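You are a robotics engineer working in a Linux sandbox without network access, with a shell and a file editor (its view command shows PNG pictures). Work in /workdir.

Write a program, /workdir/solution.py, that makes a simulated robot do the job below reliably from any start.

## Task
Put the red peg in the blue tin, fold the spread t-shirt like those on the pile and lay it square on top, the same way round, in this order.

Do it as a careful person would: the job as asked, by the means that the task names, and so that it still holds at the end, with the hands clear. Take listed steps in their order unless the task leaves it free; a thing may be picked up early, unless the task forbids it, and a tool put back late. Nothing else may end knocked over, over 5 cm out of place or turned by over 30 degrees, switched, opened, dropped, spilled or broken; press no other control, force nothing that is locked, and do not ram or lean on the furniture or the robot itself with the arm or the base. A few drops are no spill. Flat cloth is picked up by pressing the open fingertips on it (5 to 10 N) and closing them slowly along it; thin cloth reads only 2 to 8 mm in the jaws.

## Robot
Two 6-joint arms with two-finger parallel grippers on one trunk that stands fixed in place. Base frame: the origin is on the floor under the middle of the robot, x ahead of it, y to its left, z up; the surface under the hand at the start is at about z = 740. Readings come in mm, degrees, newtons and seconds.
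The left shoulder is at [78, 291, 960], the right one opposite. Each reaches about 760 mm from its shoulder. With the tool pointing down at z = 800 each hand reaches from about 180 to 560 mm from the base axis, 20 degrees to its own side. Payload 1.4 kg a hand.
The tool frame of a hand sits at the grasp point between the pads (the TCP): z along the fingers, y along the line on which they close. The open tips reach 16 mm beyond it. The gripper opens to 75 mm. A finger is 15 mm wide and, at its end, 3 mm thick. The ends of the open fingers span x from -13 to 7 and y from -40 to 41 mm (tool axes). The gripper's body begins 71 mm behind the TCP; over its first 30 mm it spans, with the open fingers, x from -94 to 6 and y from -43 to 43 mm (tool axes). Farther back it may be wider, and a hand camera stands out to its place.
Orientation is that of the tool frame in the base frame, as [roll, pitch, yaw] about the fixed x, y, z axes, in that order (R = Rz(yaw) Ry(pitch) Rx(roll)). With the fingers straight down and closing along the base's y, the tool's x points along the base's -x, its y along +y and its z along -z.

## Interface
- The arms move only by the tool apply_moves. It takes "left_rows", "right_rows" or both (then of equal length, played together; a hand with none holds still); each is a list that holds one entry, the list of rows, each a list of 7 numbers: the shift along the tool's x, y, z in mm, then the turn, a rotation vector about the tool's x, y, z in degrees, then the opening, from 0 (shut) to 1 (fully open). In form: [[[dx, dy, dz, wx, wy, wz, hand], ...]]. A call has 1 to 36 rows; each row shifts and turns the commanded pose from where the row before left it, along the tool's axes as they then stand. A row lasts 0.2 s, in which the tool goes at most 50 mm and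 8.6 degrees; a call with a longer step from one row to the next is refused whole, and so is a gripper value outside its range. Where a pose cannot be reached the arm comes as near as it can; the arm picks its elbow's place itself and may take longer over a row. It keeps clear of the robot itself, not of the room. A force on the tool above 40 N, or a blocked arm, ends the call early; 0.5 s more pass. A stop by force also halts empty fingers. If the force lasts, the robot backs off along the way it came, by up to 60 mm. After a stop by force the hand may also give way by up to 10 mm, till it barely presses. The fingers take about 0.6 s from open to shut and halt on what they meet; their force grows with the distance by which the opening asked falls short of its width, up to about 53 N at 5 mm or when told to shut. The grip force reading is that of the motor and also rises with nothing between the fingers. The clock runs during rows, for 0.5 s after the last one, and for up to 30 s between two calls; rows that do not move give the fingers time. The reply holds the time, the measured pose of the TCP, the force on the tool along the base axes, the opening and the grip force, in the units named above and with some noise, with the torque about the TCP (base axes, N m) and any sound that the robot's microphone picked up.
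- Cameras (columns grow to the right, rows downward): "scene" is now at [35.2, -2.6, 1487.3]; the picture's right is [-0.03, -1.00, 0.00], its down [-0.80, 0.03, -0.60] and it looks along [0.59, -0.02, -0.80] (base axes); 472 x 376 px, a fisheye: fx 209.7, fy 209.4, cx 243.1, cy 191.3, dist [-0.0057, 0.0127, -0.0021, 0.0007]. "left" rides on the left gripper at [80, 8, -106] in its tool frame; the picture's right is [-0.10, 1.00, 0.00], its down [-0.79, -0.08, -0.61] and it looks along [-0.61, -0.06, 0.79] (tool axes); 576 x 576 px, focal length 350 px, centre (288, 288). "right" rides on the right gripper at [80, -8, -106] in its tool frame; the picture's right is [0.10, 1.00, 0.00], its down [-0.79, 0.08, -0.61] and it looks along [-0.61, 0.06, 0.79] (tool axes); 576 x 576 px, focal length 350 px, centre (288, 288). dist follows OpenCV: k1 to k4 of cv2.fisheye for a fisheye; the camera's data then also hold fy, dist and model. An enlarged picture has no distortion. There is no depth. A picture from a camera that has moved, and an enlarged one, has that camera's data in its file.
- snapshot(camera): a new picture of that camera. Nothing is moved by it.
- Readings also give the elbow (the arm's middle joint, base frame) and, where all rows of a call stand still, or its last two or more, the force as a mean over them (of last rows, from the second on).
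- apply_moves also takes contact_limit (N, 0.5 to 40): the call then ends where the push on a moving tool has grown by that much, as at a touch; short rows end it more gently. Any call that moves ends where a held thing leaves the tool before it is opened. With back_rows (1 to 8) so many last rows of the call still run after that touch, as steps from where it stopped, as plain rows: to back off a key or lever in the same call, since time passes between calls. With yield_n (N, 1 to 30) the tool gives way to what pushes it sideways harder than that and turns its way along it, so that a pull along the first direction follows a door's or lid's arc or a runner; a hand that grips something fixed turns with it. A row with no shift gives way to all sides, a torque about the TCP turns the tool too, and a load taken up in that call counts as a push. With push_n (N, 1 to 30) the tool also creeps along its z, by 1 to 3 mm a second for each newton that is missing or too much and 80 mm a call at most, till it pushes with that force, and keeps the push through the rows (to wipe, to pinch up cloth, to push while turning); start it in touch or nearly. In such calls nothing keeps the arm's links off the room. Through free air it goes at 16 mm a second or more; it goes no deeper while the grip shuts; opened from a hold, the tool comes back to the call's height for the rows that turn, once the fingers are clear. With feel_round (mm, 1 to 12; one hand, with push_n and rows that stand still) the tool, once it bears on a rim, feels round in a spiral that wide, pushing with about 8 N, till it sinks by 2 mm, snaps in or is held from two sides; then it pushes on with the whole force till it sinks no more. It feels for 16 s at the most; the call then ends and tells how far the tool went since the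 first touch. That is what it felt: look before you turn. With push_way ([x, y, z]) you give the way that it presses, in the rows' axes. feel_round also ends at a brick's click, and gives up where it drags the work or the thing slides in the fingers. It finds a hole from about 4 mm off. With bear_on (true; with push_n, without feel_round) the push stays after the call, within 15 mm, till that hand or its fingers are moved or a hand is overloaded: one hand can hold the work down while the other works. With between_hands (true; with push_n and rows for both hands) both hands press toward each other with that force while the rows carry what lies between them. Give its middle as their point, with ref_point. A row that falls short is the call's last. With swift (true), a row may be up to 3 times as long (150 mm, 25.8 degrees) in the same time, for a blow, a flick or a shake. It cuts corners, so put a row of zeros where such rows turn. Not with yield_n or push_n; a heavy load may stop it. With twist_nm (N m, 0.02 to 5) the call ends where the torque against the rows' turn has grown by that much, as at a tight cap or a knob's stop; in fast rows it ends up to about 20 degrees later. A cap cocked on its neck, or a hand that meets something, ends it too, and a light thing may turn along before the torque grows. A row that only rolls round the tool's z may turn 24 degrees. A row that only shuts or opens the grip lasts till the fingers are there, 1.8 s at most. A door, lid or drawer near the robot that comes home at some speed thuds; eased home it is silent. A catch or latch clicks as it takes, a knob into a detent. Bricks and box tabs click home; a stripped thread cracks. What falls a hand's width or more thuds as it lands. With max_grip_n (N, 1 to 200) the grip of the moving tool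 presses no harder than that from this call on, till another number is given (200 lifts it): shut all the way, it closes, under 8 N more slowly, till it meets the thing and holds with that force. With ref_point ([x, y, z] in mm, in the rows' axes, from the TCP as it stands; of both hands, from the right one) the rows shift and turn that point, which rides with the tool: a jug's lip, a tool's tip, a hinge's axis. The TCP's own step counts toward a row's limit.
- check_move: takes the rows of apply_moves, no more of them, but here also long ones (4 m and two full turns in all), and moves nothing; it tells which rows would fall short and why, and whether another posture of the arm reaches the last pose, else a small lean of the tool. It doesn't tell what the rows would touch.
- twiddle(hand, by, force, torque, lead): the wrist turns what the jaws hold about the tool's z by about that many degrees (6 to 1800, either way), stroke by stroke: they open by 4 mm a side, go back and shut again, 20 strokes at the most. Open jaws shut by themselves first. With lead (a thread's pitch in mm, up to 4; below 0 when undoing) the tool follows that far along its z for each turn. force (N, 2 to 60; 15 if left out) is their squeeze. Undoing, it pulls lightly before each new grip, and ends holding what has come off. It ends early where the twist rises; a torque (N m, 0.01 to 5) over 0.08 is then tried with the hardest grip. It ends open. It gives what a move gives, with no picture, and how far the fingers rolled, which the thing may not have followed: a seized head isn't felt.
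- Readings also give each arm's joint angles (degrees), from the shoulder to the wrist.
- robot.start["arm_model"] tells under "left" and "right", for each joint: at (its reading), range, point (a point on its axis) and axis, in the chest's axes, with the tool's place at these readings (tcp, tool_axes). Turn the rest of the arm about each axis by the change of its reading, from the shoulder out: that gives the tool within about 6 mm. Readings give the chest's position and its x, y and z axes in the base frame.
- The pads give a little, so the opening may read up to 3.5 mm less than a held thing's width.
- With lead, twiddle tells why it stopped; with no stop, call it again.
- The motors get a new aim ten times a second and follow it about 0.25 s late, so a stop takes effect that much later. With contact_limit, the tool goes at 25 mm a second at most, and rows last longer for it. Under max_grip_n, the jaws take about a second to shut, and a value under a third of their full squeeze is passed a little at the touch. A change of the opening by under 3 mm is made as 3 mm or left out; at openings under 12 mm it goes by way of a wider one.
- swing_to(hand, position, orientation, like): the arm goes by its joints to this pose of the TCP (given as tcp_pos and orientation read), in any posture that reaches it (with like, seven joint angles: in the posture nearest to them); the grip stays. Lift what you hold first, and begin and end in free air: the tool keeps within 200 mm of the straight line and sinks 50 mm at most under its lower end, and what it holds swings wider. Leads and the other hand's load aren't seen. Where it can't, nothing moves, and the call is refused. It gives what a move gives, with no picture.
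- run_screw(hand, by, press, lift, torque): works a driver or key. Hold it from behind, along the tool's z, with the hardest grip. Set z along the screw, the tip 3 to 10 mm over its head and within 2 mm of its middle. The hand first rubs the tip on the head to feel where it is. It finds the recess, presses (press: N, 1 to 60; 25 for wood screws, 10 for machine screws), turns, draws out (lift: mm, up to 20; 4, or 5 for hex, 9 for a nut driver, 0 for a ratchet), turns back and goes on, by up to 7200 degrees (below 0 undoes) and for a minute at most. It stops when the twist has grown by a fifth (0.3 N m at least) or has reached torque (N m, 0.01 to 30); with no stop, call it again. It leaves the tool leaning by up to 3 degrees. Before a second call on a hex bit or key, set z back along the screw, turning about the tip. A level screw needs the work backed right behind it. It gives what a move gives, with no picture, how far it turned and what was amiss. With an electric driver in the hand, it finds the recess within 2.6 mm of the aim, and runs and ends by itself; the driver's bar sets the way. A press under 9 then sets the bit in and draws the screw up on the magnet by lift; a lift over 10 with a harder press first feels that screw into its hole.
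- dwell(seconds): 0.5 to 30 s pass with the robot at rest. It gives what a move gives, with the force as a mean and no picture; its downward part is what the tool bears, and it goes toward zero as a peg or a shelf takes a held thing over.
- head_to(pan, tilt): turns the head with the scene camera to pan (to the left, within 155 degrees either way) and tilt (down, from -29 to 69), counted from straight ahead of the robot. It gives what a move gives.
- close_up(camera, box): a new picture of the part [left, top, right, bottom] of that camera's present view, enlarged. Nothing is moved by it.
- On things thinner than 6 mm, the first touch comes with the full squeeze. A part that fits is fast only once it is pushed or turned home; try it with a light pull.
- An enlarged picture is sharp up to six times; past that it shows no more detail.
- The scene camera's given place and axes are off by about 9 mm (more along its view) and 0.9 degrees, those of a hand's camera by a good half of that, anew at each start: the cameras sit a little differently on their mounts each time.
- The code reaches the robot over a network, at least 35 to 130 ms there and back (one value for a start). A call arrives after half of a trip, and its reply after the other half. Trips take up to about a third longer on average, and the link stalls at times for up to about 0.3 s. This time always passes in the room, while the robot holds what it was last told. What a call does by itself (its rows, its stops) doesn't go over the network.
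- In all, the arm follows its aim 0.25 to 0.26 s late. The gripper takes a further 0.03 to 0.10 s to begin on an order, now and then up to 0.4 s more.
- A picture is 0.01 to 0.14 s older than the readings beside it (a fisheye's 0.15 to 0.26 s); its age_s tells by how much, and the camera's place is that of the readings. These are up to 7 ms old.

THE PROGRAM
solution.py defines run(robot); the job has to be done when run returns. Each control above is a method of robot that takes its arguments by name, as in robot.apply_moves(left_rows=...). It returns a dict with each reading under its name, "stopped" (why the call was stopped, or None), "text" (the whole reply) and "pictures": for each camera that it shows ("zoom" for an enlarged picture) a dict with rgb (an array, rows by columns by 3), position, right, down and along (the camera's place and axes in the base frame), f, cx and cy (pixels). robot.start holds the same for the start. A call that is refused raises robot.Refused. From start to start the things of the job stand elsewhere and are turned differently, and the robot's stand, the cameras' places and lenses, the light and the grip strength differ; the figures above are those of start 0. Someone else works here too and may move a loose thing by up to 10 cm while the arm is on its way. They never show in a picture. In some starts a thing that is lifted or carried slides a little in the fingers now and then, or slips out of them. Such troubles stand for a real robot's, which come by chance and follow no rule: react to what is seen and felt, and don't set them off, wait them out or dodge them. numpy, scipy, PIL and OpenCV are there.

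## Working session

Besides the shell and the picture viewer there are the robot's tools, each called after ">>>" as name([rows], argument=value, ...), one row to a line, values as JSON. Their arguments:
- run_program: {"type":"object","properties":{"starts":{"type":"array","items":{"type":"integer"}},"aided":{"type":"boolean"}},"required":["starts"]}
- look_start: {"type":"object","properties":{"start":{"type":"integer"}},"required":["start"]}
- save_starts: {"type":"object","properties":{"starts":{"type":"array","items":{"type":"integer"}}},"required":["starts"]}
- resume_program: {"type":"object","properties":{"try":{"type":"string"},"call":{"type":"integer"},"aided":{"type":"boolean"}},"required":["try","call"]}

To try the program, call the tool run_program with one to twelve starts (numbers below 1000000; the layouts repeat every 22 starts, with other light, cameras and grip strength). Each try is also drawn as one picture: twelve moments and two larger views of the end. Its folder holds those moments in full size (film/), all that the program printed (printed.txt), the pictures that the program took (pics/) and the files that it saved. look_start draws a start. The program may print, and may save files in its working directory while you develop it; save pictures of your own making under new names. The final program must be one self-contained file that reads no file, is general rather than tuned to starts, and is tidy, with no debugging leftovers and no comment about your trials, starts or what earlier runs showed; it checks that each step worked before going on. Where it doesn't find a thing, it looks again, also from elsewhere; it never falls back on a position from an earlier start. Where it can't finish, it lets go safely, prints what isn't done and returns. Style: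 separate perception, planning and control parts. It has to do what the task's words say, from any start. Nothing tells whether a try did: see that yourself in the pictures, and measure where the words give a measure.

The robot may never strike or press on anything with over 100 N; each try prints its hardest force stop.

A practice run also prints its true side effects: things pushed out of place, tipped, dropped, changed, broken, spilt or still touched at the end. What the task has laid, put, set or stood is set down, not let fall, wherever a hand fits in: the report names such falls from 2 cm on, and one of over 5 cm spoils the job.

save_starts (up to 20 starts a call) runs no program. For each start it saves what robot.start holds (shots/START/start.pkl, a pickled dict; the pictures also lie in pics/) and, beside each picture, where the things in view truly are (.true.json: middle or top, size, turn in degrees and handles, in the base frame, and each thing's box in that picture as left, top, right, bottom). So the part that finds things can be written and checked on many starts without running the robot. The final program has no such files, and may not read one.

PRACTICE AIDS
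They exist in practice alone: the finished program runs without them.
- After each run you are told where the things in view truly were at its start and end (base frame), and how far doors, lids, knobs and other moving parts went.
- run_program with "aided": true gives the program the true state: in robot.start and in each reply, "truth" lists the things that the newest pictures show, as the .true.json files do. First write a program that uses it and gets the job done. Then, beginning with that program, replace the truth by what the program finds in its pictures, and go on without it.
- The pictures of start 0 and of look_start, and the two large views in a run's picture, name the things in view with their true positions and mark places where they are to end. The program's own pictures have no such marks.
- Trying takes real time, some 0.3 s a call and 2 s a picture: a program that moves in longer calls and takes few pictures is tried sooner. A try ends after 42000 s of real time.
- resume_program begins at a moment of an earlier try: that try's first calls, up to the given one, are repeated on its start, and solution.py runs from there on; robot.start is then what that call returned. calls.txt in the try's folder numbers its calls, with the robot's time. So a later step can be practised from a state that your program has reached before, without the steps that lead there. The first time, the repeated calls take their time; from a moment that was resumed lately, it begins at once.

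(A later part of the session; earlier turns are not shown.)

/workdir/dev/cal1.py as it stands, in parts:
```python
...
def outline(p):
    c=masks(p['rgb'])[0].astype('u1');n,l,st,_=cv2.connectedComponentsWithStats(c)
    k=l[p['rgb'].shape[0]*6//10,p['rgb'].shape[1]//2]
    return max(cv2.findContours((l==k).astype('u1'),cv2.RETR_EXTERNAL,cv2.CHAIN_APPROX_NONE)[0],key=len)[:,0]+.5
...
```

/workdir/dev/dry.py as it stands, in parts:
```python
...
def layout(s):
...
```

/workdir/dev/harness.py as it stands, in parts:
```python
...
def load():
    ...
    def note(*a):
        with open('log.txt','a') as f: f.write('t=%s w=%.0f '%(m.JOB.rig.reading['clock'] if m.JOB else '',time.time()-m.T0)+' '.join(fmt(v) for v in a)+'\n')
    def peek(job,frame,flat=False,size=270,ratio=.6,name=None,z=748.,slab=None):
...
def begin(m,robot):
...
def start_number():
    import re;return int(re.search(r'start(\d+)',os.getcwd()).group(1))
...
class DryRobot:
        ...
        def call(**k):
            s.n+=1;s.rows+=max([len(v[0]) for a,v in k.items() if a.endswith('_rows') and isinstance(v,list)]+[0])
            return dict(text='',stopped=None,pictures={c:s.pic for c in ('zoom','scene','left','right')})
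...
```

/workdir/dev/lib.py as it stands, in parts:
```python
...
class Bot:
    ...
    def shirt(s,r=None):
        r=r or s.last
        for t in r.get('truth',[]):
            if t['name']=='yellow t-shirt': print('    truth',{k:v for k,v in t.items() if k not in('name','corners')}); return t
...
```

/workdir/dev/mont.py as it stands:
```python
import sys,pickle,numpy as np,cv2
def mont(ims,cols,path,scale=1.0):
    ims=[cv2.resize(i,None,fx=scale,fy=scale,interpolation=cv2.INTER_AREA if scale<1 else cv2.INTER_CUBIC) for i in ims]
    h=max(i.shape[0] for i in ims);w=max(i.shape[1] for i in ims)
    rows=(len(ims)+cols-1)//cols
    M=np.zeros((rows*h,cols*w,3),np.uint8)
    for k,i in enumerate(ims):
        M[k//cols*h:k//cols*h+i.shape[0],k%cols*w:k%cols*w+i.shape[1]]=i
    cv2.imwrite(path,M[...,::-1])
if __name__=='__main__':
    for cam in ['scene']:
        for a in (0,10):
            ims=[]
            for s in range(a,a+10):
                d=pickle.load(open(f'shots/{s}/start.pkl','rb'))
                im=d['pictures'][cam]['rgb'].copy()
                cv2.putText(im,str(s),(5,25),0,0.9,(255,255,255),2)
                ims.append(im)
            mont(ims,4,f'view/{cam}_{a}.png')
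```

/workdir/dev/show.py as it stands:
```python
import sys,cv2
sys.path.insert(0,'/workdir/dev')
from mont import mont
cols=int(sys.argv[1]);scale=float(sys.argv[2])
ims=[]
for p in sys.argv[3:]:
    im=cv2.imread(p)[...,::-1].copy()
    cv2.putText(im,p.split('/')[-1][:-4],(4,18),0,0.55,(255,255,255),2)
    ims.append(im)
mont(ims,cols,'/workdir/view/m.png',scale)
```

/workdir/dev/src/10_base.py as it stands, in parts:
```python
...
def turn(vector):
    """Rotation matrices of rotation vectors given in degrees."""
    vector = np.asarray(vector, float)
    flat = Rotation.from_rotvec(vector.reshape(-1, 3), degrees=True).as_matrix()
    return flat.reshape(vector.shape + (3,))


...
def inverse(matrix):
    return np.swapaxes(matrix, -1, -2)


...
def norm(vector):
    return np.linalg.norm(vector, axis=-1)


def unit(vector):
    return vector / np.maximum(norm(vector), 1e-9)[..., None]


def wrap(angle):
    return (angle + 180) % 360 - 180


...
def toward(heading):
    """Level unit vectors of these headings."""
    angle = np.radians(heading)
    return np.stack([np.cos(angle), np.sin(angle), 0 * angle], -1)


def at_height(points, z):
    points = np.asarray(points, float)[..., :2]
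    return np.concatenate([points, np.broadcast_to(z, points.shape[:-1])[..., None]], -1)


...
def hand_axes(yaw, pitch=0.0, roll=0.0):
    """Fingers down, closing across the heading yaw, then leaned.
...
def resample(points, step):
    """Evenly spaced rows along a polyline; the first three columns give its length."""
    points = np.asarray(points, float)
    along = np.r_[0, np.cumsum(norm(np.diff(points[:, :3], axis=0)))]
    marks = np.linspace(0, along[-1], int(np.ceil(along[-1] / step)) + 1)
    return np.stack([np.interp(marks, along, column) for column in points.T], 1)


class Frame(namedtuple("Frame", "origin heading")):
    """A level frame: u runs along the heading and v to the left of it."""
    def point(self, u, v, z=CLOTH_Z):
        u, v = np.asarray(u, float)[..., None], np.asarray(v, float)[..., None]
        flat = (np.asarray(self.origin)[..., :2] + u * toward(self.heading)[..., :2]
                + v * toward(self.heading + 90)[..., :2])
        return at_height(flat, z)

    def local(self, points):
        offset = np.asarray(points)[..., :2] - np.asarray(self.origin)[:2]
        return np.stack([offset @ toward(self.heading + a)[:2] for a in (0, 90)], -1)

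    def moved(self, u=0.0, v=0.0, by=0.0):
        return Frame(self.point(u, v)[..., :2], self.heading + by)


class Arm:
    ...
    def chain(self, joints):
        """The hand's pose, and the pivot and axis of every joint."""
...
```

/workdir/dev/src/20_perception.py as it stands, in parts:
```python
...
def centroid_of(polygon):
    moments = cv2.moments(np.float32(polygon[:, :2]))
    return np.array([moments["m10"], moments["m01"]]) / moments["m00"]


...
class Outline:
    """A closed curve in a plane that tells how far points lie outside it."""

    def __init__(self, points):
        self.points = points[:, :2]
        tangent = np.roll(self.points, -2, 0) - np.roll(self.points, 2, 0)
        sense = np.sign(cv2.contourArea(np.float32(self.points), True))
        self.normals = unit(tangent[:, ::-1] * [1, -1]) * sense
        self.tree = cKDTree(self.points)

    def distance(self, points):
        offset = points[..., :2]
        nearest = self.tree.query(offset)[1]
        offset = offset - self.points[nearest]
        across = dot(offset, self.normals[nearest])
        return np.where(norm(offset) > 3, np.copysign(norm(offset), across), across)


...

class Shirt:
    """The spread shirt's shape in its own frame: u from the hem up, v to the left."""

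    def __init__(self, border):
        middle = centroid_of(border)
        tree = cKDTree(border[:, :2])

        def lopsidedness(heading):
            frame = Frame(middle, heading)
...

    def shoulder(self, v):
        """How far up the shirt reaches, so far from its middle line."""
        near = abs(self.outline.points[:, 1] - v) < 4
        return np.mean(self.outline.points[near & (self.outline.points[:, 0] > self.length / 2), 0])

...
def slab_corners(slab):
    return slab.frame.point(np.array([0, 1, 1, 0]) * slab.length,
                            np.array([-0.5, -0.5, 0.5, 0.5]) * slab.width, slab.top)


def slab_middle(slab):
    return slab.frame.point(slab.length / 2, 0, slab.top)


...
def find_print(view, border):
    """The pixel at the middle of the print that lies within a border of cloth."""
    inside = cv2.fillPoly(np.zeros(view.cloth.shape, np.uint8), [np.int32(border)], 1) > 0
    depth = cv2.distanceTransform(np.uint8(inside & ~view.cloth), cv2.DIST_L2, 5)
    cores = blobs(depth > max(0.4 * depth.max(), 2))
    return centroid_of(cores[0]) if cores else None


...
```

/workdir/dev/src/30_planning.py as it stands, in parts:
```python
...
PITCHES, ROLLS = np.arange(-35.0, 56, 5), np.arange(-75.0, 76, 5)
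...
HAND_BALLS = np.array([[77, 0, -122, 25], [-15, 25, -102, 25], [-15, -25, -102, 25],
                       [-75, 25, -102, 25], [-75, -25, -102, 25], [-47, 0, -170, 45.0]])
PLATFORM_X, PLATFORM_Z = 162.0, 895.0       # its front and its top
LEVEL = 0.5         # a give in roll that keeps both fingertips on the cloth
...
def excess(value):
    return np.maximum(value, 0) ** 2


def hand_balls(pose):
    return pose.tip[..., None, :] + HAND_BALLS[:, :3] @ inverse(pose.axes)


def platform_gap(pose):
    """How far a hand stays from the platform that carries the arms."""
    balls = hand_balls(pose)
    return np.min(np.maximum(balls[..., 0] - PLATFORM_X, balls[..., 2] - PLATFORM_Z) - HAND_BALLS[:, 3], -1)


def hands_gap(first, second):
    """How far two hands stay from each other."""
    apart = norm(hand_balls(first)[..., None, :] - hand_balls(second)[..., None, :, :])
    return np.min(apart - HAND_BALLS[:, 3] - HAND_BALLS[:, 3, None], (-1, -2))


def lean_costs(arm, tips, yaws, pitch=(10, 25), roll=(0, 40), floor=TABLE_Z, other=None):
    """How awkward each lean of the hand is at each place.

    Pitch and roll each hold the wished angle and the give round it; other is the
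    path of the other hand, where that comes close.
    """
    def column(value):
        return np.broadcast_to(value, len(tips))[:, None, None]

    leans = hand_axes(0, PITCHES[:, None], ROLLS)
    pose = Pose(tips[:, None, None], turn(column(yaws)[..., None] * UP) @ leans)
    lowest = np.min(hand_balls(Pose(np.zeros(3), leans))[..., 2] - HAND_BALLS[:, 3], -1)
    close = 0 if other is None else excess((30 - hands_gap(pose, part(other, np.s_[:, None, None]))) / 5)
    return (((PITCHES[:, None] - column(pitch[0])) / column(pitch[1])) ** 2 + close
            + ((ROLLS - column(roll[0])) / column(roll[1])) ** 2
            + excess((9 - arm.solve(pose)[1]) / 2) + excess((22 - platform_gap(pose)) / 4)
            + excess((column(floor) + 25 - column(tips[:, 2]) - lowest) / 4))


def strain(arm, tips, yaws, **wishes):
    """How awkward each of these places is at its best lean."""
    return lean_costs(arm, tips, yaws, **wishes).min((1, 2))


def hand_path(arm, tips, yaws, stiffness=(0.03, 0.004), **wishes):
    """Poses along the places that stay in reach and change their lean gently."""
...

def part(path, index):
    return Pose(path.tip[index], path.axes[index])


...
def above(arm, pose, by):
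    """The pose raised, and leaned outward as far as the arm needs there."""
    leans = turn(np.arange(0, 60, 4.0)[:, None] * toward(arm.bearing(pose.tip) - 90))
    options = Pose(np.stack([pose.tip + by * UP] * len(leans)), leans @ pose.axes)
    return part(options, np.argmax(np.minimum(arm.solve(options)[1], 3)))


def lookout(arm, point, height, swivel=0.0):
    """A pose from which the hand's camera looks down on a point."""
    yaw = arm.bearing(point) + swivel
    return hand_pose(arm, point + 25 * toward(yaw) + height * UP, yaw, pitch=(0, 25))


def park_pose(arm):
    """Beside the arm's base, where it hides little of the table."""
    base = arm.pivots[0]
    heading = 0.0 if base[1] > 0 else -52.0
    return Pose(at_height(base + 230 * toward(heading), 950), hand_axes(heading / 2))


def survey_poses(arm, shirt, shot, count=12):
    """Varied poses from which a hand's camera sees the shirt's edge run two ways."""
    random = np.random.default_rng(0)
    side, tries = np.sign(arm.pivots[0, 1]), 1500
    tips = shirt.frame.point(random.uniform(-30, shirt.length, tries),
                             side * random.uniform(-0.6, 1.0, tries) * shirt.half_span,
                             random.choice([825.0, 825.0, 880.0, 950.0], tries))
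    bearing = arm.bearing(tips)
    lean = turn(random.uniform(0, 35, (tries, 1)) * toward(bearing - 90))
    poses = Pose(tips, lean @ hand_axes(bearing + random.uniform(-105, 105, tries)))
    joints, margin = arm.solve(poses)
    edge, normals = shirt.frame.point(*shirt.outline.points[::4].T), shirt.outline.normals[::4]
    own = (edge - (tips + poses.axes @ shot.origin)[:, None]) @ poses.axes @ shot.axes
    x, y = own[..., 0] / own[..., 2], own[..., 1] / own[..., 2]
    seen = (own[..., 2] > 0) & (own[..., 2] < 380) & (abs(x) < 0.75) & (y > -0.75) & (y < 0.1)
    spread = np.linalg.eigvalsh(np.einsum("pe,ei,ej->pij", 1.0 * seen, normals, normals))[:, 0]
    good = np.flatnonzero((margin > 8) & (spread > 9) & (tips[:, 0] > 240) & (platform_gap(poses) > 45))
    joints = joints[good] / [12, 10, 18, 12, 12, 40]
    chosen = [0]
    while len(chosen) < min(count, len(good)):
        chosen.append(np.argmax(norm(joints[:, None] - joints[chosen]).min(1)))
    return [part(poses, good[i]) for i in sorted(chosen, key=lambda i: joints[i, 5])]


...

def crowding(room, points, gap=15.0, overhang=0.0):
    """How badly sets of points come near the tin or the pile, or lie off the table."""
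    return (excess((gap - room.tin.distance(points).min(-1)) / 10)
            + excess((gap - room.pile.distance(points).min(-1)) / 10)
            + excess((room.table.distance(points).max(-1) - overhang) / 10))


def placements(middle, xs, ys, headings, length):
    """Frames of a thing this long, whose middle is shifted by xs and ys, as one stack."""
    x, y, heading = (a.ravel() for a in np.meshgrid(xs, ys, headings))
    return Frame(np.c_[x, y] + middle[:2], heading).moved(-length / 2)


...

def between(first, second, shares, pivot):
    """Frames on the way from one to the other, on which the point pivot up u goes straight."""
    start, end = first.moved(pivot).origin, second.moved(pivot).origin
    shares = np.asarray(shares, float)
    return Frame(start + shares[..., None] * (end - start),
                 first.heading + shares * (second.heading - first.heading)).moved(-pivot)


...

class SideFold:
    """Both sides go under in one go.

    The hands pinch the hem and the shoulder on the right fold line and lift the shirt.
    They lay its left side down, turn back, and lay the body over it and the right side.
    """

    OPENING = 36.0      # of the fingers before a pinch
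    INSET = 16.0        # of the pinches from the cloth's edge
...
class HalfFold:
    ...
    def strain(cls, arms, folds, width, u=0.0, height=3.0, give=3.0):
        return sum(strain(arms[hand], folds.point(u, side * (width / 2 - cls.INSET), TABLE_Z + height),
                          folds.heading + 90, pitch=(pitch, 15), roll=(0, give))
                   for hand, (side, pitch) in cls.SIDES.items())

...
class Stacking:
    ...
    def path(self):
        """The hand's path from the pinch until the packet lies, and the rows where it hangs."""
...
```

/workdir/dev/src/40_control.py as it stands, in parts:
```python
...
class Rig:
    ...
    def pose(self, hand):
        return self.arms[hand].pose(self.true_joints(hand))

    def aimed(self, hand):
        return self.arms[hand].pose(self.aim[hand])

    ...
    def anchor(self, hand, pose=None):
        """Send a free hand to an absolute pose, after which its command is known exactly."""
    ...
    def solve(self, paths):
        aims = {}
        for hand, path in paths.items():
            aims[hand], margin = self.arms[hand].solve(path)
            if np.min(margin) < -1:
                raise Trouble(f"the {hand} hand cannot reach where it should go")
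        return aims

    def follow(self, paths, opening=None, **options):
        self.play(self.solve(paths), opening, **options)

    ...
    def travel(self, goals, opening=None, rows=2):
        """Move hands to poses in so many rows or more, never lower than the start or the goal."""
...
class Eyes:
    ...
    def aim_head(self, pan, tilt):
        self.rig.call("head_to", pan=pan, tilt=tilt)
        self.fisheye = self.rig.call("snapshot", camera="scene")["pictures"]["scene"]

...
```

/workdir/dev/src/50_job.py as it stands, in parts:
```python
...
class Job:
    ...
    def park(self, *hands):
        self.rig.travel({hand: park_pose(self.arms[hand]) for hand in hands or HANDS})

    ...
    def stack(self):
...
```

```bash
cd /workdir; cat > /tmp/a.py <<'E'
import sys;sys.path.insert(0,'/workdir/dev')
from dry import *
arms,S,pile,tin,peg,room=layout(0)
ys=np.arange(-450,-99,25.)
for x in (320,400,480):
 for s in (1,-1):
  for near in ('left','right'):
   for h in ((0,-20,-45,-70,-100) if near=='left' else (0,20,45)):
    F=Frame(np.c_[np.full(len(ys),x),ys],np.full(len(ys),float(h))).moved(-112)
    out=0
    for hand in HANDS:
        u=14 if hand==near else 192
        c=[strain(arms[hand],F.point(u,s*v,782+z),F.heading,pitch=(10,30),roll=(0,60),floor=760) for v,z in ((103,365),(-102,175),(84,14))]
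        out=np.maximum(out,np.max(c,0))
    print(x,s,near,h,'limit y',[ys[np.argmax(out<t)] if (out<t).any() else None for t in (1.0,2.5,6)])
E
python3 /tmp/a.py
```

```text
320 1 left 0 limit y [None, -325.0, -350.0]
320 1 left -20 limit y [-300.0, -375.0, -400.0]
320 1 left -45 limit y [-175.0, -400.0, -450.0]
320 1 left -70 limit y [-175.0, -325.0, -400.0]
320 1 left -100 limit y [-200.0, -325.0, -375.0]
320 1 right 0 limit y [None, -275.0, -275.0]
320 1 right 20 limit y [None, -300.0, -300.0]
320 1 right 45 limit y [-100.0, -225.0, -250.0]
320 -1 left 0 limit y [None, -175.0, -225.0]
320 -1 left -20 limit y [None, -200.0, -250.0]
320 -1 left -45 limit y [-175.0, -300.0, -300.0]
320 -1 left -70 limit y [-100.0, -300.0, -375.0]
320 -1 left -100 limit y [None, -400.0, -450.0]
320 -1 right 0 limit y [None, -200.0, -200.0]
320 -1 right 20 limit y [None, -225.0, -225.0]
320 -1 right 45 limit y [-125.0, -250.0, -250.0]
400 1 left 0 limit y [-250.0, -325.0, -325.0]
400 1 left -20 limit y [-275.0, -350.0, -375.0]
400 1 left -45 limit y [-100.0, -300.0, -425.0]
400 1 left -70 limit y [-125.0, -300.0, -375.0]
400 1 left -100 limit y [-125.0, -300.0, -325.0]
400 1 right 0 limit y [-125.0, -225.0, -225.0]
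400 1 right 20 limit y [-175.0, -250.0, -250.0]
400 1 right 45 limit y [None, -275.0, -275.0]
400 -1 left 0 limit y [-125.0, -250.0, -250.0]
400 -1 left -20 limit y [-150.0, -300.0, -300.0]
400 -1 left -45 limit y [-100.0, -300.0, -350.0]
400 -1 left -70 limit y [-125.0, -250.0, -350.0]
400 -1 left -100 limit y [-275.0, -375.0, -400.0]
400 -1 right 0 limit y [None, -150.0, -175.0]
400 -1 right 20 limit y [None, -150.0, -175.0]
400 -1 right 45 limit y [None, -200.0, -200.0]
480 1 left 0 limit y [None, -275.0, -300.0]
480 1 left -20 limit y [None, -325.0, -350.0]
480 1 left -45 limit y [None, -200.0, -325.0]
480 1 left -70 limit y [None, -250.0, -325.0]
480 1 left -100 limit y [None, -225.0, -225.0]
480 1 right 0 limit y [None, -150.0, -175.0]
480 1 right 20 limit y [None, -175.0, -175.0]
480 1 right 45 limit y [-125.0, -200.0, -225.0]
480 -1 left 0 limit y [None, -200.0, -225.0]
480 -1 left -20 limit y [None, -250.0, -275.0]
480 -1 left -45 limit y [None, -225.0, -325.0]
480 -1 left -70 limit y [-100.0, -250.0, -325.0]
480 -1 left -100 limit y [-200.0, -300.0, -325.0]
480 -1 right 0 limit y [None, None, -100.0]
480 -1 right 20 limit y [None, None, -100.0]
480 -1 right 45 limit y [None, -100.0, -125.0]
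```

```bash
cd /workdir; cat > solution.py <<'E'
import sys; sys.path.insert(0,'/workdir/dev')
from harness import *
def run(robot):
    m=load();job,_=begin(m,robot);rig=job.rig;s=start_number()%22;UP=m.UP
    try:
        job.eyes.aim_head(-15,58)
        for h in m.HANDS: rig.anchor(h,m.park_pose(job.arms[h]))
        def truth():
            r=rig.call('snapshot',camera='scene');T=[t for t in r['truth'] if 'folded' in t['name']]
            m.note([(t['name'],t['centre'],t['yaw'],t.get('tilt')) for t in T]);return max(T,key=lambda t:t['centre'][2])
        t=truth();F=m.Frame(np.array(t['centre'][:2]),t['yaw']+90);arm=job.arms['right']
        def stroke(F,v0,v1,z,yaw,pitch,opening=75):
            v=np.linspace(v0,v1,int(abs(v1-v0)/14)+2);tips=F.point(0*v,v,z)
            p=m.hand_path(arm,tips,np.full(len(v),F.heading+yaw),pitch=(pitch,10),roll=(0,3),floor=725)
            m.note('margin',arm.solve(p)[1].min())
            rig.travel({'right':m.above(arm,m.part(p,0),90)},opening);rig.travel({'right':m.part(p,0)},rows=4)
            m.peek(job,F,size=150)
            for part in (np.s_[1:len(v)//2],np.s_[len(v)//2:]):
                rig.follow({'right':m.part(p,part)});m.note('pushed',rig.pose('right').tip-rig.aimed('right').tip,rig.reading['right_contact_force']);truth()
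            m.peek(job,F,size=150)
            rig.travel({'right':m.above(arm,m.part(p,-2),90)},rows=4)
        if s==6: stroke(F,0,100,782-6,0,0)
        else: stroke(F,-125,45,755,-90,0)
        job.park('right');t=truth();m.peek(job,F,True,250,1.,z=780)
        G=m.Frame(np.array(t['centre'][:2]),t['yaw']+90)
        if s==6: stroke(G,0,-100,782-12,0,0)
        elif s==9: stroke(G,125,-45,755,90,-20)
        else: stroke(G,135,-45,757,-90,35)
        job.park('right');truth();m.peek(job,F,True,250,1.,z=780)
    except Exception as e:
        m.note(traceback.format_exc());print('FAILED',repr(e)[:300])
E
```

```text
(no output)
```

>>> run_program(starts=[9,6,11], aided=true)

```text
start 9: the program ran to its end; ended at 34 s after 29 calls; force stops 0; side effects: none; picture: runs/013_start9/film.png
truly, at the start (base frame, mm): red peg middle [550.0, 253.0, 748.0], turned 13.0 degrees; blue tin inside top [340.0, 268.0, 744.0], turned -1.0 degrees; yellow t-shirt middle [501.0, -39.0, 742.0], its own corners (two of the hem, then the upper outer ends) [[253.0, 102.0, 742.0], [288.0, -229.0, 742.0], [642.0, -278.0, 743.0], [589.0, 224.0, 743.0]], the middle of its top edge [703.0, -18.0, 742.0], 100% lying open; blue tin middle [340.0, 268.0, 763.0], turned -91.0 degrees; folded yellow t-shirt middle [407.0, -396.0, 771.0], turned -77.0 degrees; folded yellow t-shirt middle [420.0, -395.0, 750.0], turned -80.0 degrees
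truly, at the end (base frame, mm): red peg middle [550.0, 253.0, 748.0], turned 13.0 degrees; blue tin inside top [340.0, 268.0, 744.0], turned -1.0 degrees; yellow t-shirt middle [492.0, -111.0, 744.0], its own corners (two of the hem, then the upper outer ends) [[222.0, -66.0, 749.0], [341.0, -317.0, 752.0], [646.0, -289.0, 741.0], [497.0, 160.0, 743.0]], the middle of its top edge [682.0, -33.0, 742.0], 95% lying open; blue tin middle [340.0, 268.0, 763.0], turned -91.0 degrees; folded yellow t-shirt middle [418.0, -388.0, 771.0], turned -70.0 degrees; folded yellow t-shirt middle [427.0, -384.0, 750.0], turned -72.0 degrees

start 6: the program ran to its end; ended at 26 s after 29 calls; force stops 0; side effects: none; picture: runs/013_start6/film.png
truly, at the start (base frame, mm): red peg middle [404.0, 158.0, 748.0], turned 6.0 degrees; blue tin inside top [362.0, 278.0, 744.0], turned -30.0 degrees; yellow t-shirt middle [501.0, -89.0, 742.0], its own corners (two of the hem, then the upper outer ends) [[253.0, 52.0, 742.0], [288.0, -279.0, 742.0], [642.0, -328.0, 743.0], [589.0, 174.0, 743.0]], the middle of its top edge [703.0, -68.0, 742.0], 100% lying open; blue tin middle [362.0, 278.0, 763.0], turned -120.0 degrees; medium clay pot middle [360.0, 810.0, 1141.0], turned 0.0 degrees; folded yellow t-shirt middle [397.0, -425.0, 771.0], turned -98.0 degrees; folded yellow t-shirt middle [406.0, -441.0, 750.0], turned -100.0 degrees
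truly, at the end (base frame, mm): red peg middle [404.0, 158.0, 748.0], turned 6.0 degrees; blue tin inside top [362.0, 278.0, 744.0], turned -30.0 degrees; yellow t-shirt middle [501.0, -89.0, 742.0], its own corners (two of the hem, then the upper outer ends) [[253.0, 52.0, 742.0], [290.0, -277.0, 742.0], [642.0, -328.0, 743.0], [589.0, 174.0, 743.0]], the middle of its top edge [703.0, -68.0, 742.0], 100% lying open; blue tin middle [362.0, 278.0, 763.0], turned -120.0 degrees; folded yellow t-shirt middle [407.0, -430.0, 771.0], turned -94.0 degrees; folded yellow t-shirt middle [417.0, -442.0, 750.0], turned -97.0 degrees

start 11: the program ran to its end; ended at 38 s after 29 calls; force stops 0; side effects: none; picture: runs/013_start11/film.png
truly, at the start (base frame, mm): red peg middle [443.0, -4.0, 748.0], turned 4.0 degrees; blue tin inside top [513.0, 126.0, 744.0], turned -59.0 degrees; yellow t-shirt middle [551.0, -239.0, 742.0], its own corners (two of the hem, then the upper outer ends) [[303.0, -98.0, 742.0], [338.0, -429.0, 742.0], [692.0, -478.0, 743.0], [639.0, 24.0, 743.0]], the middle of its top edge [753.0, -218.0, 742.0], 100% lying open; blue tin middle [513.0, 126.0, 763.0], turned -149.0 degrees; folded yellow t-shirt middle [469.0, -583.0, 771.0], turned -112.0 degrees
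truly, at the end (base frame, mm): red peg middle [443.0, -4.0, 748.0], turned 4.0 degrees; blue tin inside top [513.0, 126.0, 744.0], turned -59.0 degrees; yellow t-shirt middle [530.0, -309.0, 743.0], its own corners (two of the hem, then the upper outer ends) [[296.0, -160.0, 743.0], [332.0, -487.0, 742.0], [647.0, -543.0, 743.0], [619.0, -54.0, 747.0]], the middle of its top edge [728.0, -296.0, 742.0], 98% lying open; folded yellow t-shirt middle [483.0, -577.0, 771.0], turned -112.0 degrees; blue tin middle [513.0, 126.0, 763.0], turned -149.0 degrees; folded yellow t-shirt middle [500.0, -570.0, 750.0], turned -107.0 degrees; medium clay pot middle [410.0, 660.0, 1141.0], turned 0.0 degrees
```

```bash
cd /workdir/runs; for s in 9 6 11; do cut -c1-250 013_start$s/log.txt; echo; done; python3 /workdir/dev/show.py 6 0.6 013_start9/peek*.png 013_start11/peek*.png
```

```text
t=4.2 w=14 ((folded yellow t-shirt (407.0 -396.0 771.0) -77.0 0) (folded yellow t-shirt (420.0 -395.0 750.0) -80.0 0))
t=4.2 w=14 margin 35.3
t=10.2 w=30 pushed [ 2.6 -3.8 -0.1] (3.7 -2.20 -0.90)
t=10.2 w=32 ((folded yellow t-shirt (401.0 -336.0 750.0) -72.0 0) (folded yellow t-shirt (389.0 -336.0 771.0) -70.0 0))
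t=12.3 w=62 pushed [ 3.5 -5.1 -1.7] (3.3 -2.50 -2.00)
t=12.3 w=64 ((folded yellow t-shirt (381.0 -254.0 750.0) -72.0 0) (folded yellow t-shirt (369.0 -254.0 771.0) -70.0 0))
t=17.1 w=92 ((folded yellow t-shirt (369.0 -253.0 771.0) -70.0 0) (folded yellow t-shirt (381.0 -253.0 750.0) -72.0 0))
t=17.1 w=93 margin 28.0
t=24.6 w=153 pushed [-1.4  4.9 -2.5] (2.00 2.90 -1.40)
t=24.6 w=155 ((folded yellow t-shirt (387.0 -308.0 771.0) -70.0 0) (folded yellow t-shirt (398.0 -305.0 750.0) -72.0 0))
t=26.6 w=196 pushed [ 1.7  4.8 -0.8] (2.00 2.50 -0.60)
t=26.6 w=199 ((folded yellow t-shirt (417.0 -387.0 771.0) -69.0 0) (folded yellow t-shirt (427.0 -384.0 750.0) -72.0 0))
t=33.4 w=236 ((folded yellow t-shirt (418.0 -388.0 771.0) -70.0 0) (folded yellow t-shirt (427.0 -384.0 750.0) -72.0 0))

t=4.6 w=12 ((folded yellow t-shirt (397.0 -425.0 771.0) -98.0 0) (folded yellow t-shirt (406.0 -441.0 750.0) -100.0 0))
t=4.6 w=12 margin 42.8
t=9.7 w=27 pushed [ 1.1 -5.9  2.6] (3.5 -2.90 1.20)
t=9.7 w=28 ((folded yellow t-shirt (402.0 -401.0 770.0) -96.0 0) (folded yellow t-shirt (411.0 -416.0 750.0) -98.0 0))
t=11.4 w=43 pushed [ 2.3 -7.4  2.1] (2.90 -2.10 2.00)
t=11.4 w=45 ((folded yellow t-shirt (411.0 -345.0 770.0) -94.0 0) (folded yellow t-shirt (421.0 -358.0 750.0) -96.0 0))
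t=15.4 w=64 ((folded yellow t-shirt (411.0 -345.0 771.0) -94.0 0) (folded yellow t-shirt (421.0 -358.0 750.0) -96.0 0))
t=15.4 w=65 margin 41.9
t=20.6 w=94 pushed [-1.4  9.7  7.1] (-3.4 3.7 4.4)
t=20.6 w=96 ((folded yellow t-shirt (410.0 -373.0 769.0) -94.0 0) (folded yellow t-shirt (419.0 -386.0 750.0) -96.0 0))
t=22.4 w=103 pushed [-1.  12.7  7.6] (-3.7 3.9 5.4)
t=22.4 w=104 ((folded yellow t-shirt (407.0 -429.0 769.0) -94.0 0) (folded yellow t-shirt (417.0 -442.0 750.0) -97.0 0))
t=26.1 w=120 ((folded yellow t-shirt (407.0 -430.0 771.0) -94.0 0) (folded yellow t-shirt (417.0 -442.0 750.0) -97.0 0))

t=4.5 w=12 ((folded yellow t-shirt (469.0 -583.0 771.0) -112.0 0) (folded yellow t-shirt (474.0 -590.0 750.0) -115.0 0))
t=4.5 w=12 margin 10.5
t=11.8 w=29 pushed [ -3.8 -11.2  -0.3] (1.50 -3.0 0.90)
t=11.8 w=31 ((folded yellow t-shirt (494.0 -549.0 750.0) -112.0 0) (folded yellow t-shirt (488.0 -540.0 771.0) -110.0 0))
t=14.0 w=60 pushed [-2.1 -6.9 -3.8] (6.0 -5.5 -0.90)
t=14.0 w=64 ((folded yellow t-shirt (527.0 -463.0 750.0) -111.0 0) (folded yellow t-shirt (522.0 -454.0 771.0) -110.0 0))
t=19.8 w=88 ((folded yellow t-shirt (522.0 -454.0 771.0) -110.0 0) (folded yellow t-shirt (527.0 -462.0 750.0) -111.0 0))
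t=19.8 w=89 margin 7.8
t=28.9 w=142 pushed [ 2.4 10.3 -1.6] (7.5 1.50 0.60)
t=28.9 w=146 ((folded yellow t-shirt (519.0 -491.0 750.0) -111.0 0) (folded yellow t-shirt (507.0 -490.0 771.0) -111.0 0))
t=31.1 w=190 pushed [10.3 11.4  7.5] (7.0 1.10 -0.20)
t=31.1 w=194 ((folded yellow t-shirt (501.0 -569.0 750.0) -107.0 0) (folded yellow t-shirt (484.0 -575.0 771.0) -112.0 0))
t=37.6 w=235 ((folded yellow t-shirt (483.0 -577.0 771.0) -112.0 0) (folded yellow t-shirt (500.0 -570.0 750.0) -107.0 0))
```

View /workdir/view/m.png

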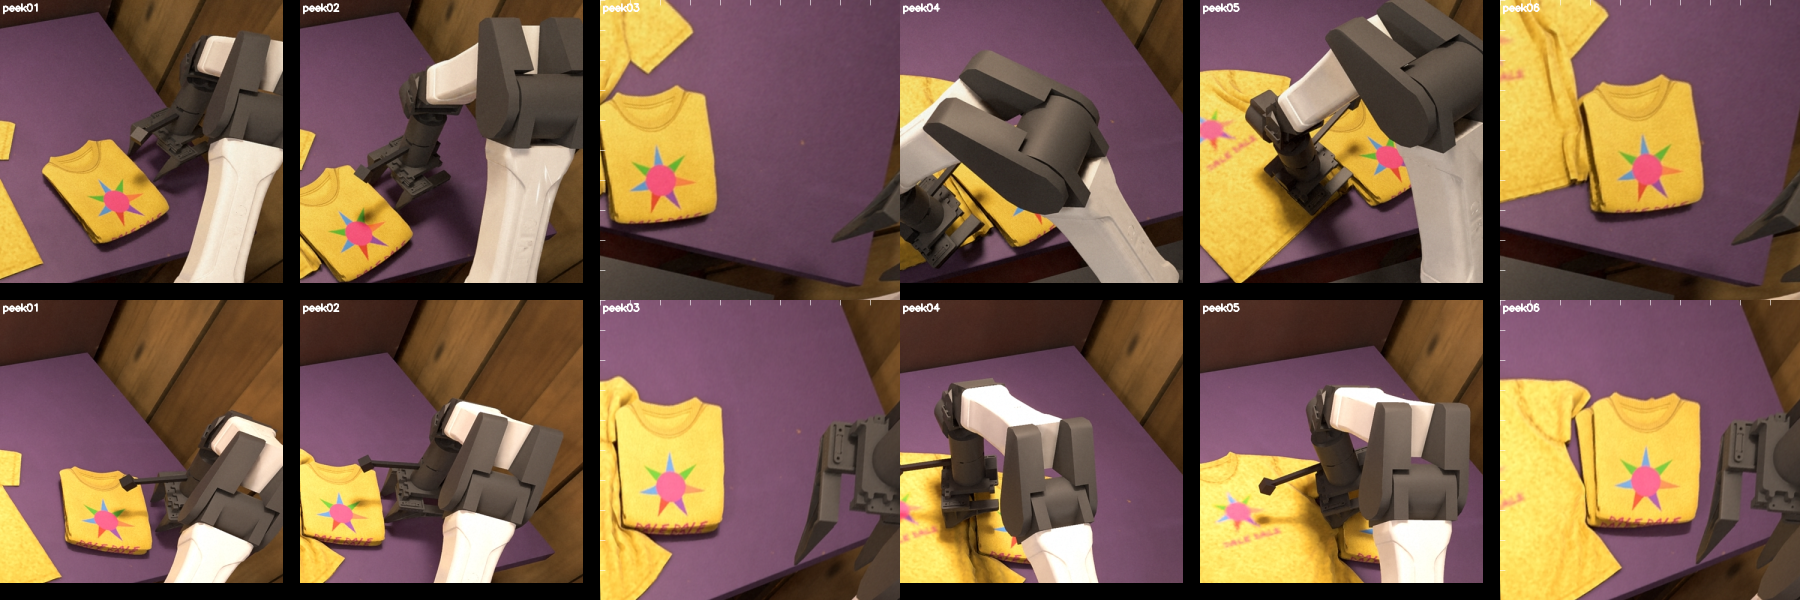

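```bash
cd /workdir/dev/src; python3 - <<'E'
import re
p=open('30_planning.py').read()
head=p[:p.index('def lean_costs')]
head=head[:head.index('def hands_gap')]
head=head.replace('''PLATFORM_X,''','''LINK_RADII = np.array([42.0, 42, 38, 36, 36, 45])       # of balls from the wrist to the elbow
PLATFORM_X,''')
mid=p[p.index('def strain('):p.index('def lookout(')]
mid2=p[p.index('def survey_poses'):p.index('def crowding')]
peg=p[p.index('def between('):p.index('class SideFold')]
new=head+'''def arm_balls(arm, joints):
    """The middles of balls round a hand and its forearm."""
    pose, pivots, _ = arm.chain(joints)
    elbow, knuckle = pivots[..., 2:3, :], pivots[..., 3:4, :]
    forearm = knuckle + np.linspace(0, 1, 5)[:, None] * (elbow - knuckle)
    return np.concatenate([hand_balls(pose), pivots[..., 4:5, :], forearm], -2)


def arms_gap(first, second):
    """How far the balls round two arms stay from each other."""
    radii = np.r_[HAND_BALLS[:, 3], LINK_RADII]
    squares = (dot(first, first)[..., None] + dot(second, second)[..., None, :] - 2 * first @ inverse(second))
    return np.min(np.sqrt(abs(squares)) - radii - radii[:, None], (-1, -2))


def lean_costs(arm, tips, yaws, pitch=(10, 25), roll=(0, 40), floor=TABLE_Z, other=None):
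    """How awkward each lean of the hand is at each place.

    Pitch and roll each hold the wished angle and the give round it; other holds the
    balls round the other arm at each place, where that comes close.
    """
    def column(value):
        return np.broadcast_to(value, len(tips))[:, None, None]

    leans = hand_axes(0, PITCHES[:, None], ROLLS)
    pose = Pose(tips[:, None, None], turn(column(yaws)[..., None] * UP) @ leans)
    joints, margin = arm.solve(pose)
    lowest = np.min(hand_balls(Pose(np.zeros(3), leans))[..., 2] - HAND_BALLS[:, 3], -1)
    close = 0 if other is None else excess((35 - arms_gap(arm_balls(arm, joints), other[:, None, None])) / 6)
    return (((PITCHES[:, None] - column(pitch[0])) / column(pitch[1])) ** 2 + close
            + ((ROLLS - column(roll[0])) / column(roll[1])) ** 2
            + excess((9 - margin) / 2) + excess((22 - platform_gap(pose)) / 4)
            + excess((column(floor) + 25 - column(tips[:, 2]) - lowest) / 4))


'''+mid.replace('''def part(path''','''def paired_paths(arms, ways):
    """Paths of both hands that keep the arms apart; a way holds the arguments of hand_path."""
    paths, other = {}, None
    for hand in ("left", "right", "left"):
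        paths[hand] = hand_path(arms[hand], other=other, **ways[hand])
        other = arm_balls(arms[hand], arms[hand].solve(paths[hand])[0])
    return paths


def part(path''')+'''def lookout(arm, point, distance):
    """A pose from which the hand's camera sees a point clear of the fingers."""
    axes = hand_axes(arm.bearing(point), np.arange(-10, 50, 5.0))
    options = Pose(point - axes @ (HAND_BALLS[0, :3] + distance * unit(np.array([-0.35, 0, 1]))), axes)
    return part(options, np.argmax(np.minimum(arm.solve(options)[1], 8)))


def park_pose(arm):
    """Beside the arm's base, where it hides little of the table."""
    base = arm.pivots[0]
    heading, yaw = (10.0, 0.0) if base[1] > 0 else (-68.0, -30.0)
    return Pose(at_height(base + 215 * toward(heading), 955), hand_axes(yaw))


'''+mid2+'''def placements(xs, ys, headings):
    """A stack of frames with all these origins and headings."""
    x, y, heading = (a.ravel() for a in np.meshgrid(xs, ys, headings))
    return Frame(np.c_[x, y], heading)


def some(frames, index):
    return Frame(frames.origin[index], frames.heading[index])


def spread_out(frames, local):
    """Local points (u, v) in each frame of a stack."""
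    return Frame(frames.origin[:, None], frames.heading[:, None]).point(*np.asarray(local).T)


def eased(rows):
    """Shares from just over 0 to 1 that start and end slowly."""
    shares = np.arange(1, rows + 1) / rows
    return 0.4 * shares + 0.6 * np.sin(np.pi / 2 * shares) ** 2


def within_roll(arm, tips, yaws, most=100.0):
    """The yaws, or the nearest ones to which the wrist turns."""
    bearing = arm.bearing(tips)
    return bearing + np.clip(yaws - bearing, -most, most)


'''+peg+'''def lift_and_carry(start, end, top, pivot):
    """Frames and heights in which a pinched line rises till the cloth hangs, and goes to the end."""
    rising = np.r_[0, eased(int(top / 19))]
    way = norm(end.moved(pivot).origin - start.moved(pivot).origin)
    going = eased(int(max(abs(end.heading - start.heading) / 7, way / 25, 4)))
    return between(start, end, np.r_[0 * rising, going], pivot), top * np.r_[rising, 1 + 0 * going]


class HalfFold:
    """The hem goes under the chest.

    The hands pinch both sides of the shirt at half its length and lift it till the halves
    hang together. They lay it down collar first, so the chest comes to lie on top.
    """

    OPENING = 36.0      # of the fingers before a pinch
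    INSET = 16.0        # of the pinches from the cloth's edge
    STRETCH = 10.0      # by which the hands aim farther apart than the cloth allows
    ROLL_OUT = 7.0      # by which the fold comes to lie outside its pinches
    RUN_UP = 12.0
    RELEASE = 14.0      # the fingertips' height when they let go
    SIDES = {"left": 1, "right": -1}

    def __init__(self, arms, shirt, length):
        self.arms, self.length, self.reach = arms, length, shirt.half_width - self.INSET
        self.pinches = {hand: (shirt.length - length + self.ROLL_OUT, side * self.reach)
                        for hand, side in self.SIDES.items()}
        # (u, height) of the fingertips over the place where the doubled shirt will lie
        self.laying = resample([[length + self.RUN_UP, length + 5, 0],
                                [self.ROLL_OUT + 22, self.RELEASE + 16, 0],
                                [self.ROLL_OUT, self.RELEASE, 0]], 22.0)[:, :2]

    def lay_strain(self, pieces):
        total = 0
        for hand, side in self.SIDES.items():
            for u, height in self.laying[[0, -1]]:
                tips = pieces.point(u, side * self.reach, TABLE_Z + height)
                yaws = within_roll(self.arms[hand], tips, pieces.heading - 90 * side)
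                total += strain(self.arms[hand], tips, yaws, pitch=(15, 40), roll=(side * 20, 60))
        return total

    def paths(self, spread, piece, pinches):
        """The hands' paths from the pinches until the doubled shirt lies, and the row where it hangs."""
        line = spread.moved(self.pinches["left"][0])
        carried, height = lift_and_carry(line, piece.moved(self.laying[0, 0]), self.laying[0, 1], 0)
        headings = np.r_[carried.heading, np.full(len(self.laying), piece.heading)]
        ways = {}
        for hand, side in self.SIDES.items():
            v = side * (self.reach + self.STRETCH / 2)
            tips = np.r_[carried.point(0, v, CLOTH_Z + height),
                         piece.point(self.laying[:, 0], v, TABLE_Z + self.laying[:, 1])]
            tips[:6] += np.linspace(1, 0, 6)[:, None] * (pinches[hand] - tips[0])
            wish = side * np.r_[0 * height, np.linspace(10, 35, len(self.laying))]
            ways[hand] = dict(tips=tips, yaws=within_roll(self.arms[hand], tips, headings - 90 * side),
                              pitch=(15, 30), roll=(wish, np.r_[LEVEL, np.full(len(tips) - 1, 40)]),
                              stiffness=(0.08, 0.004))
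        return paired_paths(self.arms, ways), [len(height)]


class SideFold:
    """Both sides of the doubled shirt go under in one go, right on the pile.

    The hands pinch both ends of the fold line on one side (1 left, -1 right) and lift the
    shirt. They lay its other side down, turn back, and lay the chest over it and the near side.
    """

    OPENING = 36.0
    INSET = 18.0
    STRETCH = 8.0
    ROLL_OUT = 8.0
    TURN_BACK = 10.0    # by which the hands are lower than the folded width when they turn back
    OVERRUN = 10.0
    DRAG = 15.0
    RELEASE = 18.0
    LEAN = 35.0

    def __init__(self, arms, piece, width, side):
        self.arms, self.side, half = arms, side, width / 2
        line = half - self.ROLL_OUT
        self.pinches = {"left": (self.INSET, side * line),
                        "right": (piece.shoulder(side * line) - self.INSET, side * line)}
        back, top = -half - self.OVERRUN, piece.half_span + line + 25
        low = width - self.TURN_BACK
        # (v, height) of the fingertips over the pile
        self.down = resample([[back + top - low + self.DRAG, top, 0], [back, low, 0]], 22.0)[:, :2]
        self.back = resample([[back, low, 0], [line - 18, self.RELEASE + 18, 0],
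                              [line, self.RELEASE, 0]], 22.0)[1:, :2]
        self.laying = np.r_[self.down, self.back] * [side, 1]

    def pinch_strain(self, pieces):
        return sum(strain(self.arms[hand], pieces.point(*at), pieces.heading, roll=(0, LEVEL))
                   for hand, at in self.pinches.items())

    def lay_strain(self, piles, top):
        return sum(strain(self.arms[hand], piles.point(at[0], v, top + height), piles.heading,
                          pitch=(10, 35), roll=(-self.side * self.LEAN / 2, 70), floor=top - 20)
                   for hand, at in self.pinches.items()
                   for v, height in self.laying[[0, len(self.down) - 1, -1]])

    def paths(self, piece, target, top, pinches):
        """The hands' paths from the pinches until the shirt lies, and the rows where they pause."""
        (near, line), (far, _) = self.pinches.values()
        carried, height = lift_and_carry(piece.moved(0, line), target.moved(0, self.laying[0, 0]),
                                         top + self.laying[0, 1] - CLOTH_Z, (near + far) / 2)
        yaws = np.r_[carried.heading, np.full(len(self.laying), target.heading)]
        wish = -self.side * self.LEAN * np.r_[0 * height, np.linspace(0.3, 1, len(self.laying))]
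        ways = {}
        for hand, u, pitch in (("left", near - self.STRETCH / 2, 25), ("right", far + self.STRETCH / 2, 0)):
            tips = np.r_[carried.point(u, 0, CLOTH_Z + height),
                         target.point(u, self.laying[:, 0], top + self.laying[:, 1])]
            tips[:6] += np.linspace(1, 0, 6)[:, None] * (pinches[hand] - tips[0])
            ways[hand] = dict(tips=tips, yaws=yaws, pitch=(pitch, 25), stiffness=(0.08, 0.004),
                              roll=(wish, np.r_[LEVEL, np.full(len(tips) - 1, 40)]),
                              floor=np.where(np.arange(len(tips)) < len(height), TABLE_Z, top - 20))
        return paired_paths(self.arms, ways), [len(height), len(height) + len(self.down)]


def depth_in(slab, frames, points):
    """How deep sets of points reach into a slab that lies in each of these frames."""
    offset = points[..., None, :, :2] - frames.moved(slab.length / 2).origin[:, None]
    u, v = (abs(dot(offset, toward(frames.heading + a)[:, None, :2])) for a in (0, 90))
    return np.max(np.minimum(slab.length / 2 - u, slab.width / 2 - v), -1)


def plan_places(half_fold, side_folds, piece, spread, pile, room):
    """Where the doubled shirt and the pile should lie for the side fold, and which fold to use."""
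    rim = piece.outline.points[::10]
    body = np.clip(rim, [0, -piece.half_width], [piece.length, piece.half_width])
    middle = slab_middle(pile)
    edge = -room.table.distance(at_height([middle[0] - 100, -250], 0))
    near_edge = middle[0] - 100 - edge
    piles = placements(near_edge + np.arange(100, 200, 30), np.arange(-400, -199, 25),
                       np.arange(-45, 11, 10.0)).moved(-pile.length / 2)
    corners = spread_out(piles, pile.frame.local(slab_corners(pile)))
    pile_cost = (excess((room.table.distance(corners).max(1) - 10) / 20)
                 + (norm(piles.origin - pile.frame.origin) / 350) ** 2
                 + ((piles.heading - pile.frame.heading) / 50) ** 2)
    pieces = placements(near_edge + np.arange(110, 300, 25), np.arange(-150, 126, 25),
                        np.arange(-90, 21, 10.0)).moved(-piece.length / 2)
    rims, bodies = spread_out(pieces, rim), spread_out(pieces, body)
    piece_cost = (excess((15 - room.tin.distance(rims).min(1)) / 12)
                  + excess((15 - room.pile.distance(rims).min(1)) / 25)
                  + excess((room.table.distance(bodies).max(1) + 10) / 10)
                  + ((pieces.heading - spread.heading) / 90) ** 2)
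    keep = piece_cost < piece_cost.min() + 6
    pieces, rims, bodies = some(pieces, keep), rims[keep], bodies[keep]
    cost = ((piece_cost[keep] + half_fold.lay_strain(pieces))[:, None] + pile_cost
            + excess((depth_in(pile, piles, rims) + 10) / 40) + excess((depth_in(pile, piles, bodies) + 20) / 10))
    cost = np.array([cost + fold.pinch_strain(pieces)[:, None] + fold.lay_strain(piles, pile.top)
                     for fold in side_folds])
    i, j, k = np.unravel_index(np.argmin(cost), cost.shape)
    note("places", side_folds[i].side, some(pieces, j).moved(piece.length / 2), some(piles, k).moved(pile.length / 2), cost.min((1, 2)), len(rims))
    return side_folds[i], some(pieces, j), some(piles, k)


def plan_slide(arm, slab, end):
    """The path of a hand that presses on the middle of a slab and slides it into the frame end."""
    middle = slab.length / 2
    way = norm(end.moved(middle).origin - slab.frame.moved(middle).origin)
    rows = int(max(way / 14, abs(end.heading - slab.frame.heading) / 2.5, 4))
    frames = between(slab.frame, end, np.r_[0, eased(rows)], middle)
    tips = frames.point(middle, 0, slab.top)
    yaws = frames.heading + np.mean(arm.bearing(tips) - frames.heading)
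    pitch = min(PITCHES, key=lambda a: strain(arm, tips[[0, -1]], yaws[[0, -1]], pitch=(a, 0.1),
                                              roll=(0, LEVEL)).sum() + ((a - 10) / 25) ** 2)
    return Pose(tips, hand_axes(yaws, pitch))
'''
open('30_planning.py','w').write(new)

q=open('20_perception.py').read()
a=q.index('class Shirt:');b=q.index('    def shoulder(')
q=q[:a]+'''def shirt_frame(border):
    """The frame of a spread shirt with this border: u from the hem up, v to the left."""
    middle = centroid_of(border)
    tree = cKDTree(border[:, :2])

    def lopsidedness(heading):
        frame = Frame(middle, heading)
        u, v = frame.local(border[::4]).T
        return np.mean(np.minimum(tree.query(frame.point(u, -v)[:, :2])[0], 30))

    heading = min(np.arange(-90, 90, 3.0), key=lopsidedness)
    heading = min(heading + np.arange(-3, 3, 0.25), key=lopsidedness)
    u, v = Frame(middle, heading).local(border).T
    frame = Frame(middle, wrap(heading + (180 if u[np.argmax(abs(v))] < 0 else 0)))
    return frame.moved(np.percentile(frame.local(border)[:, 0], 6))


class Shirt:
    """A flat shirt's shape, from its border in its own frame."""

    def __init__(self, border, half_width=None):
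        self.outline = Outline(border)
        u, v = border.T
        self.length, self.half_span = u.max(), np.ptp(v) / 2
        self.half_width = half_width or np.median(abs(v[(u > 0.1 * self.length) & (u < 0.4 * self.length)]))

    def doubled(self, length):
        """The shape when so much of it is left on top and the hem lies under that."""
        border = self.outline.points - [self.length - length, 0]
        return Shirt(np.maximum(border, [0, -np.inf]), self.half_width)

'''+q[b:]
q=q.replace("inside = cv2.fillPoly(np.zeros(view.cloth.shape, np.uint8), [np.int32(border)], 1) > 0","inside = cv2.fillPoly(np.zeros(view.cloth.shape, np.uint8), [np.int32(border)], 1) > 0")
q=q.replace('''    def __init__(self, points):
        self.points = points[:, :2]
''','''    def __init__(self, points):
        closed = at_height(np.r_[points, points[:1]], 0)
        self.points = resample(closed, 2.0)[:-1, :2]
''')
open('20_perception.py','w').write(q)
E
grep -n "def ring" -A4 30_planning.py; grep -n "shirt\.frame\|points\[::" *.py
```

```text
157:def ring(corners):
158-    """The outline of a polygon."""
159-    return Outline(resample(at_height(np.r_[corners, corners[:1]], 0), 4.0)[:-1])
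160-
161-
30_planning.py:137:    tips = shirt.frame.point(random.uniform(-30, shirt.length, tries),
30_planning.py:144:    edge, normals = shirt.frame.point(*shirt.outline.points[::4].T), shirt.outline.normals[::4]
30_planning.py:333:    rim = piece.outline.points[::10]
50_job.py:97:        self.spread = self.shirt.frame
```

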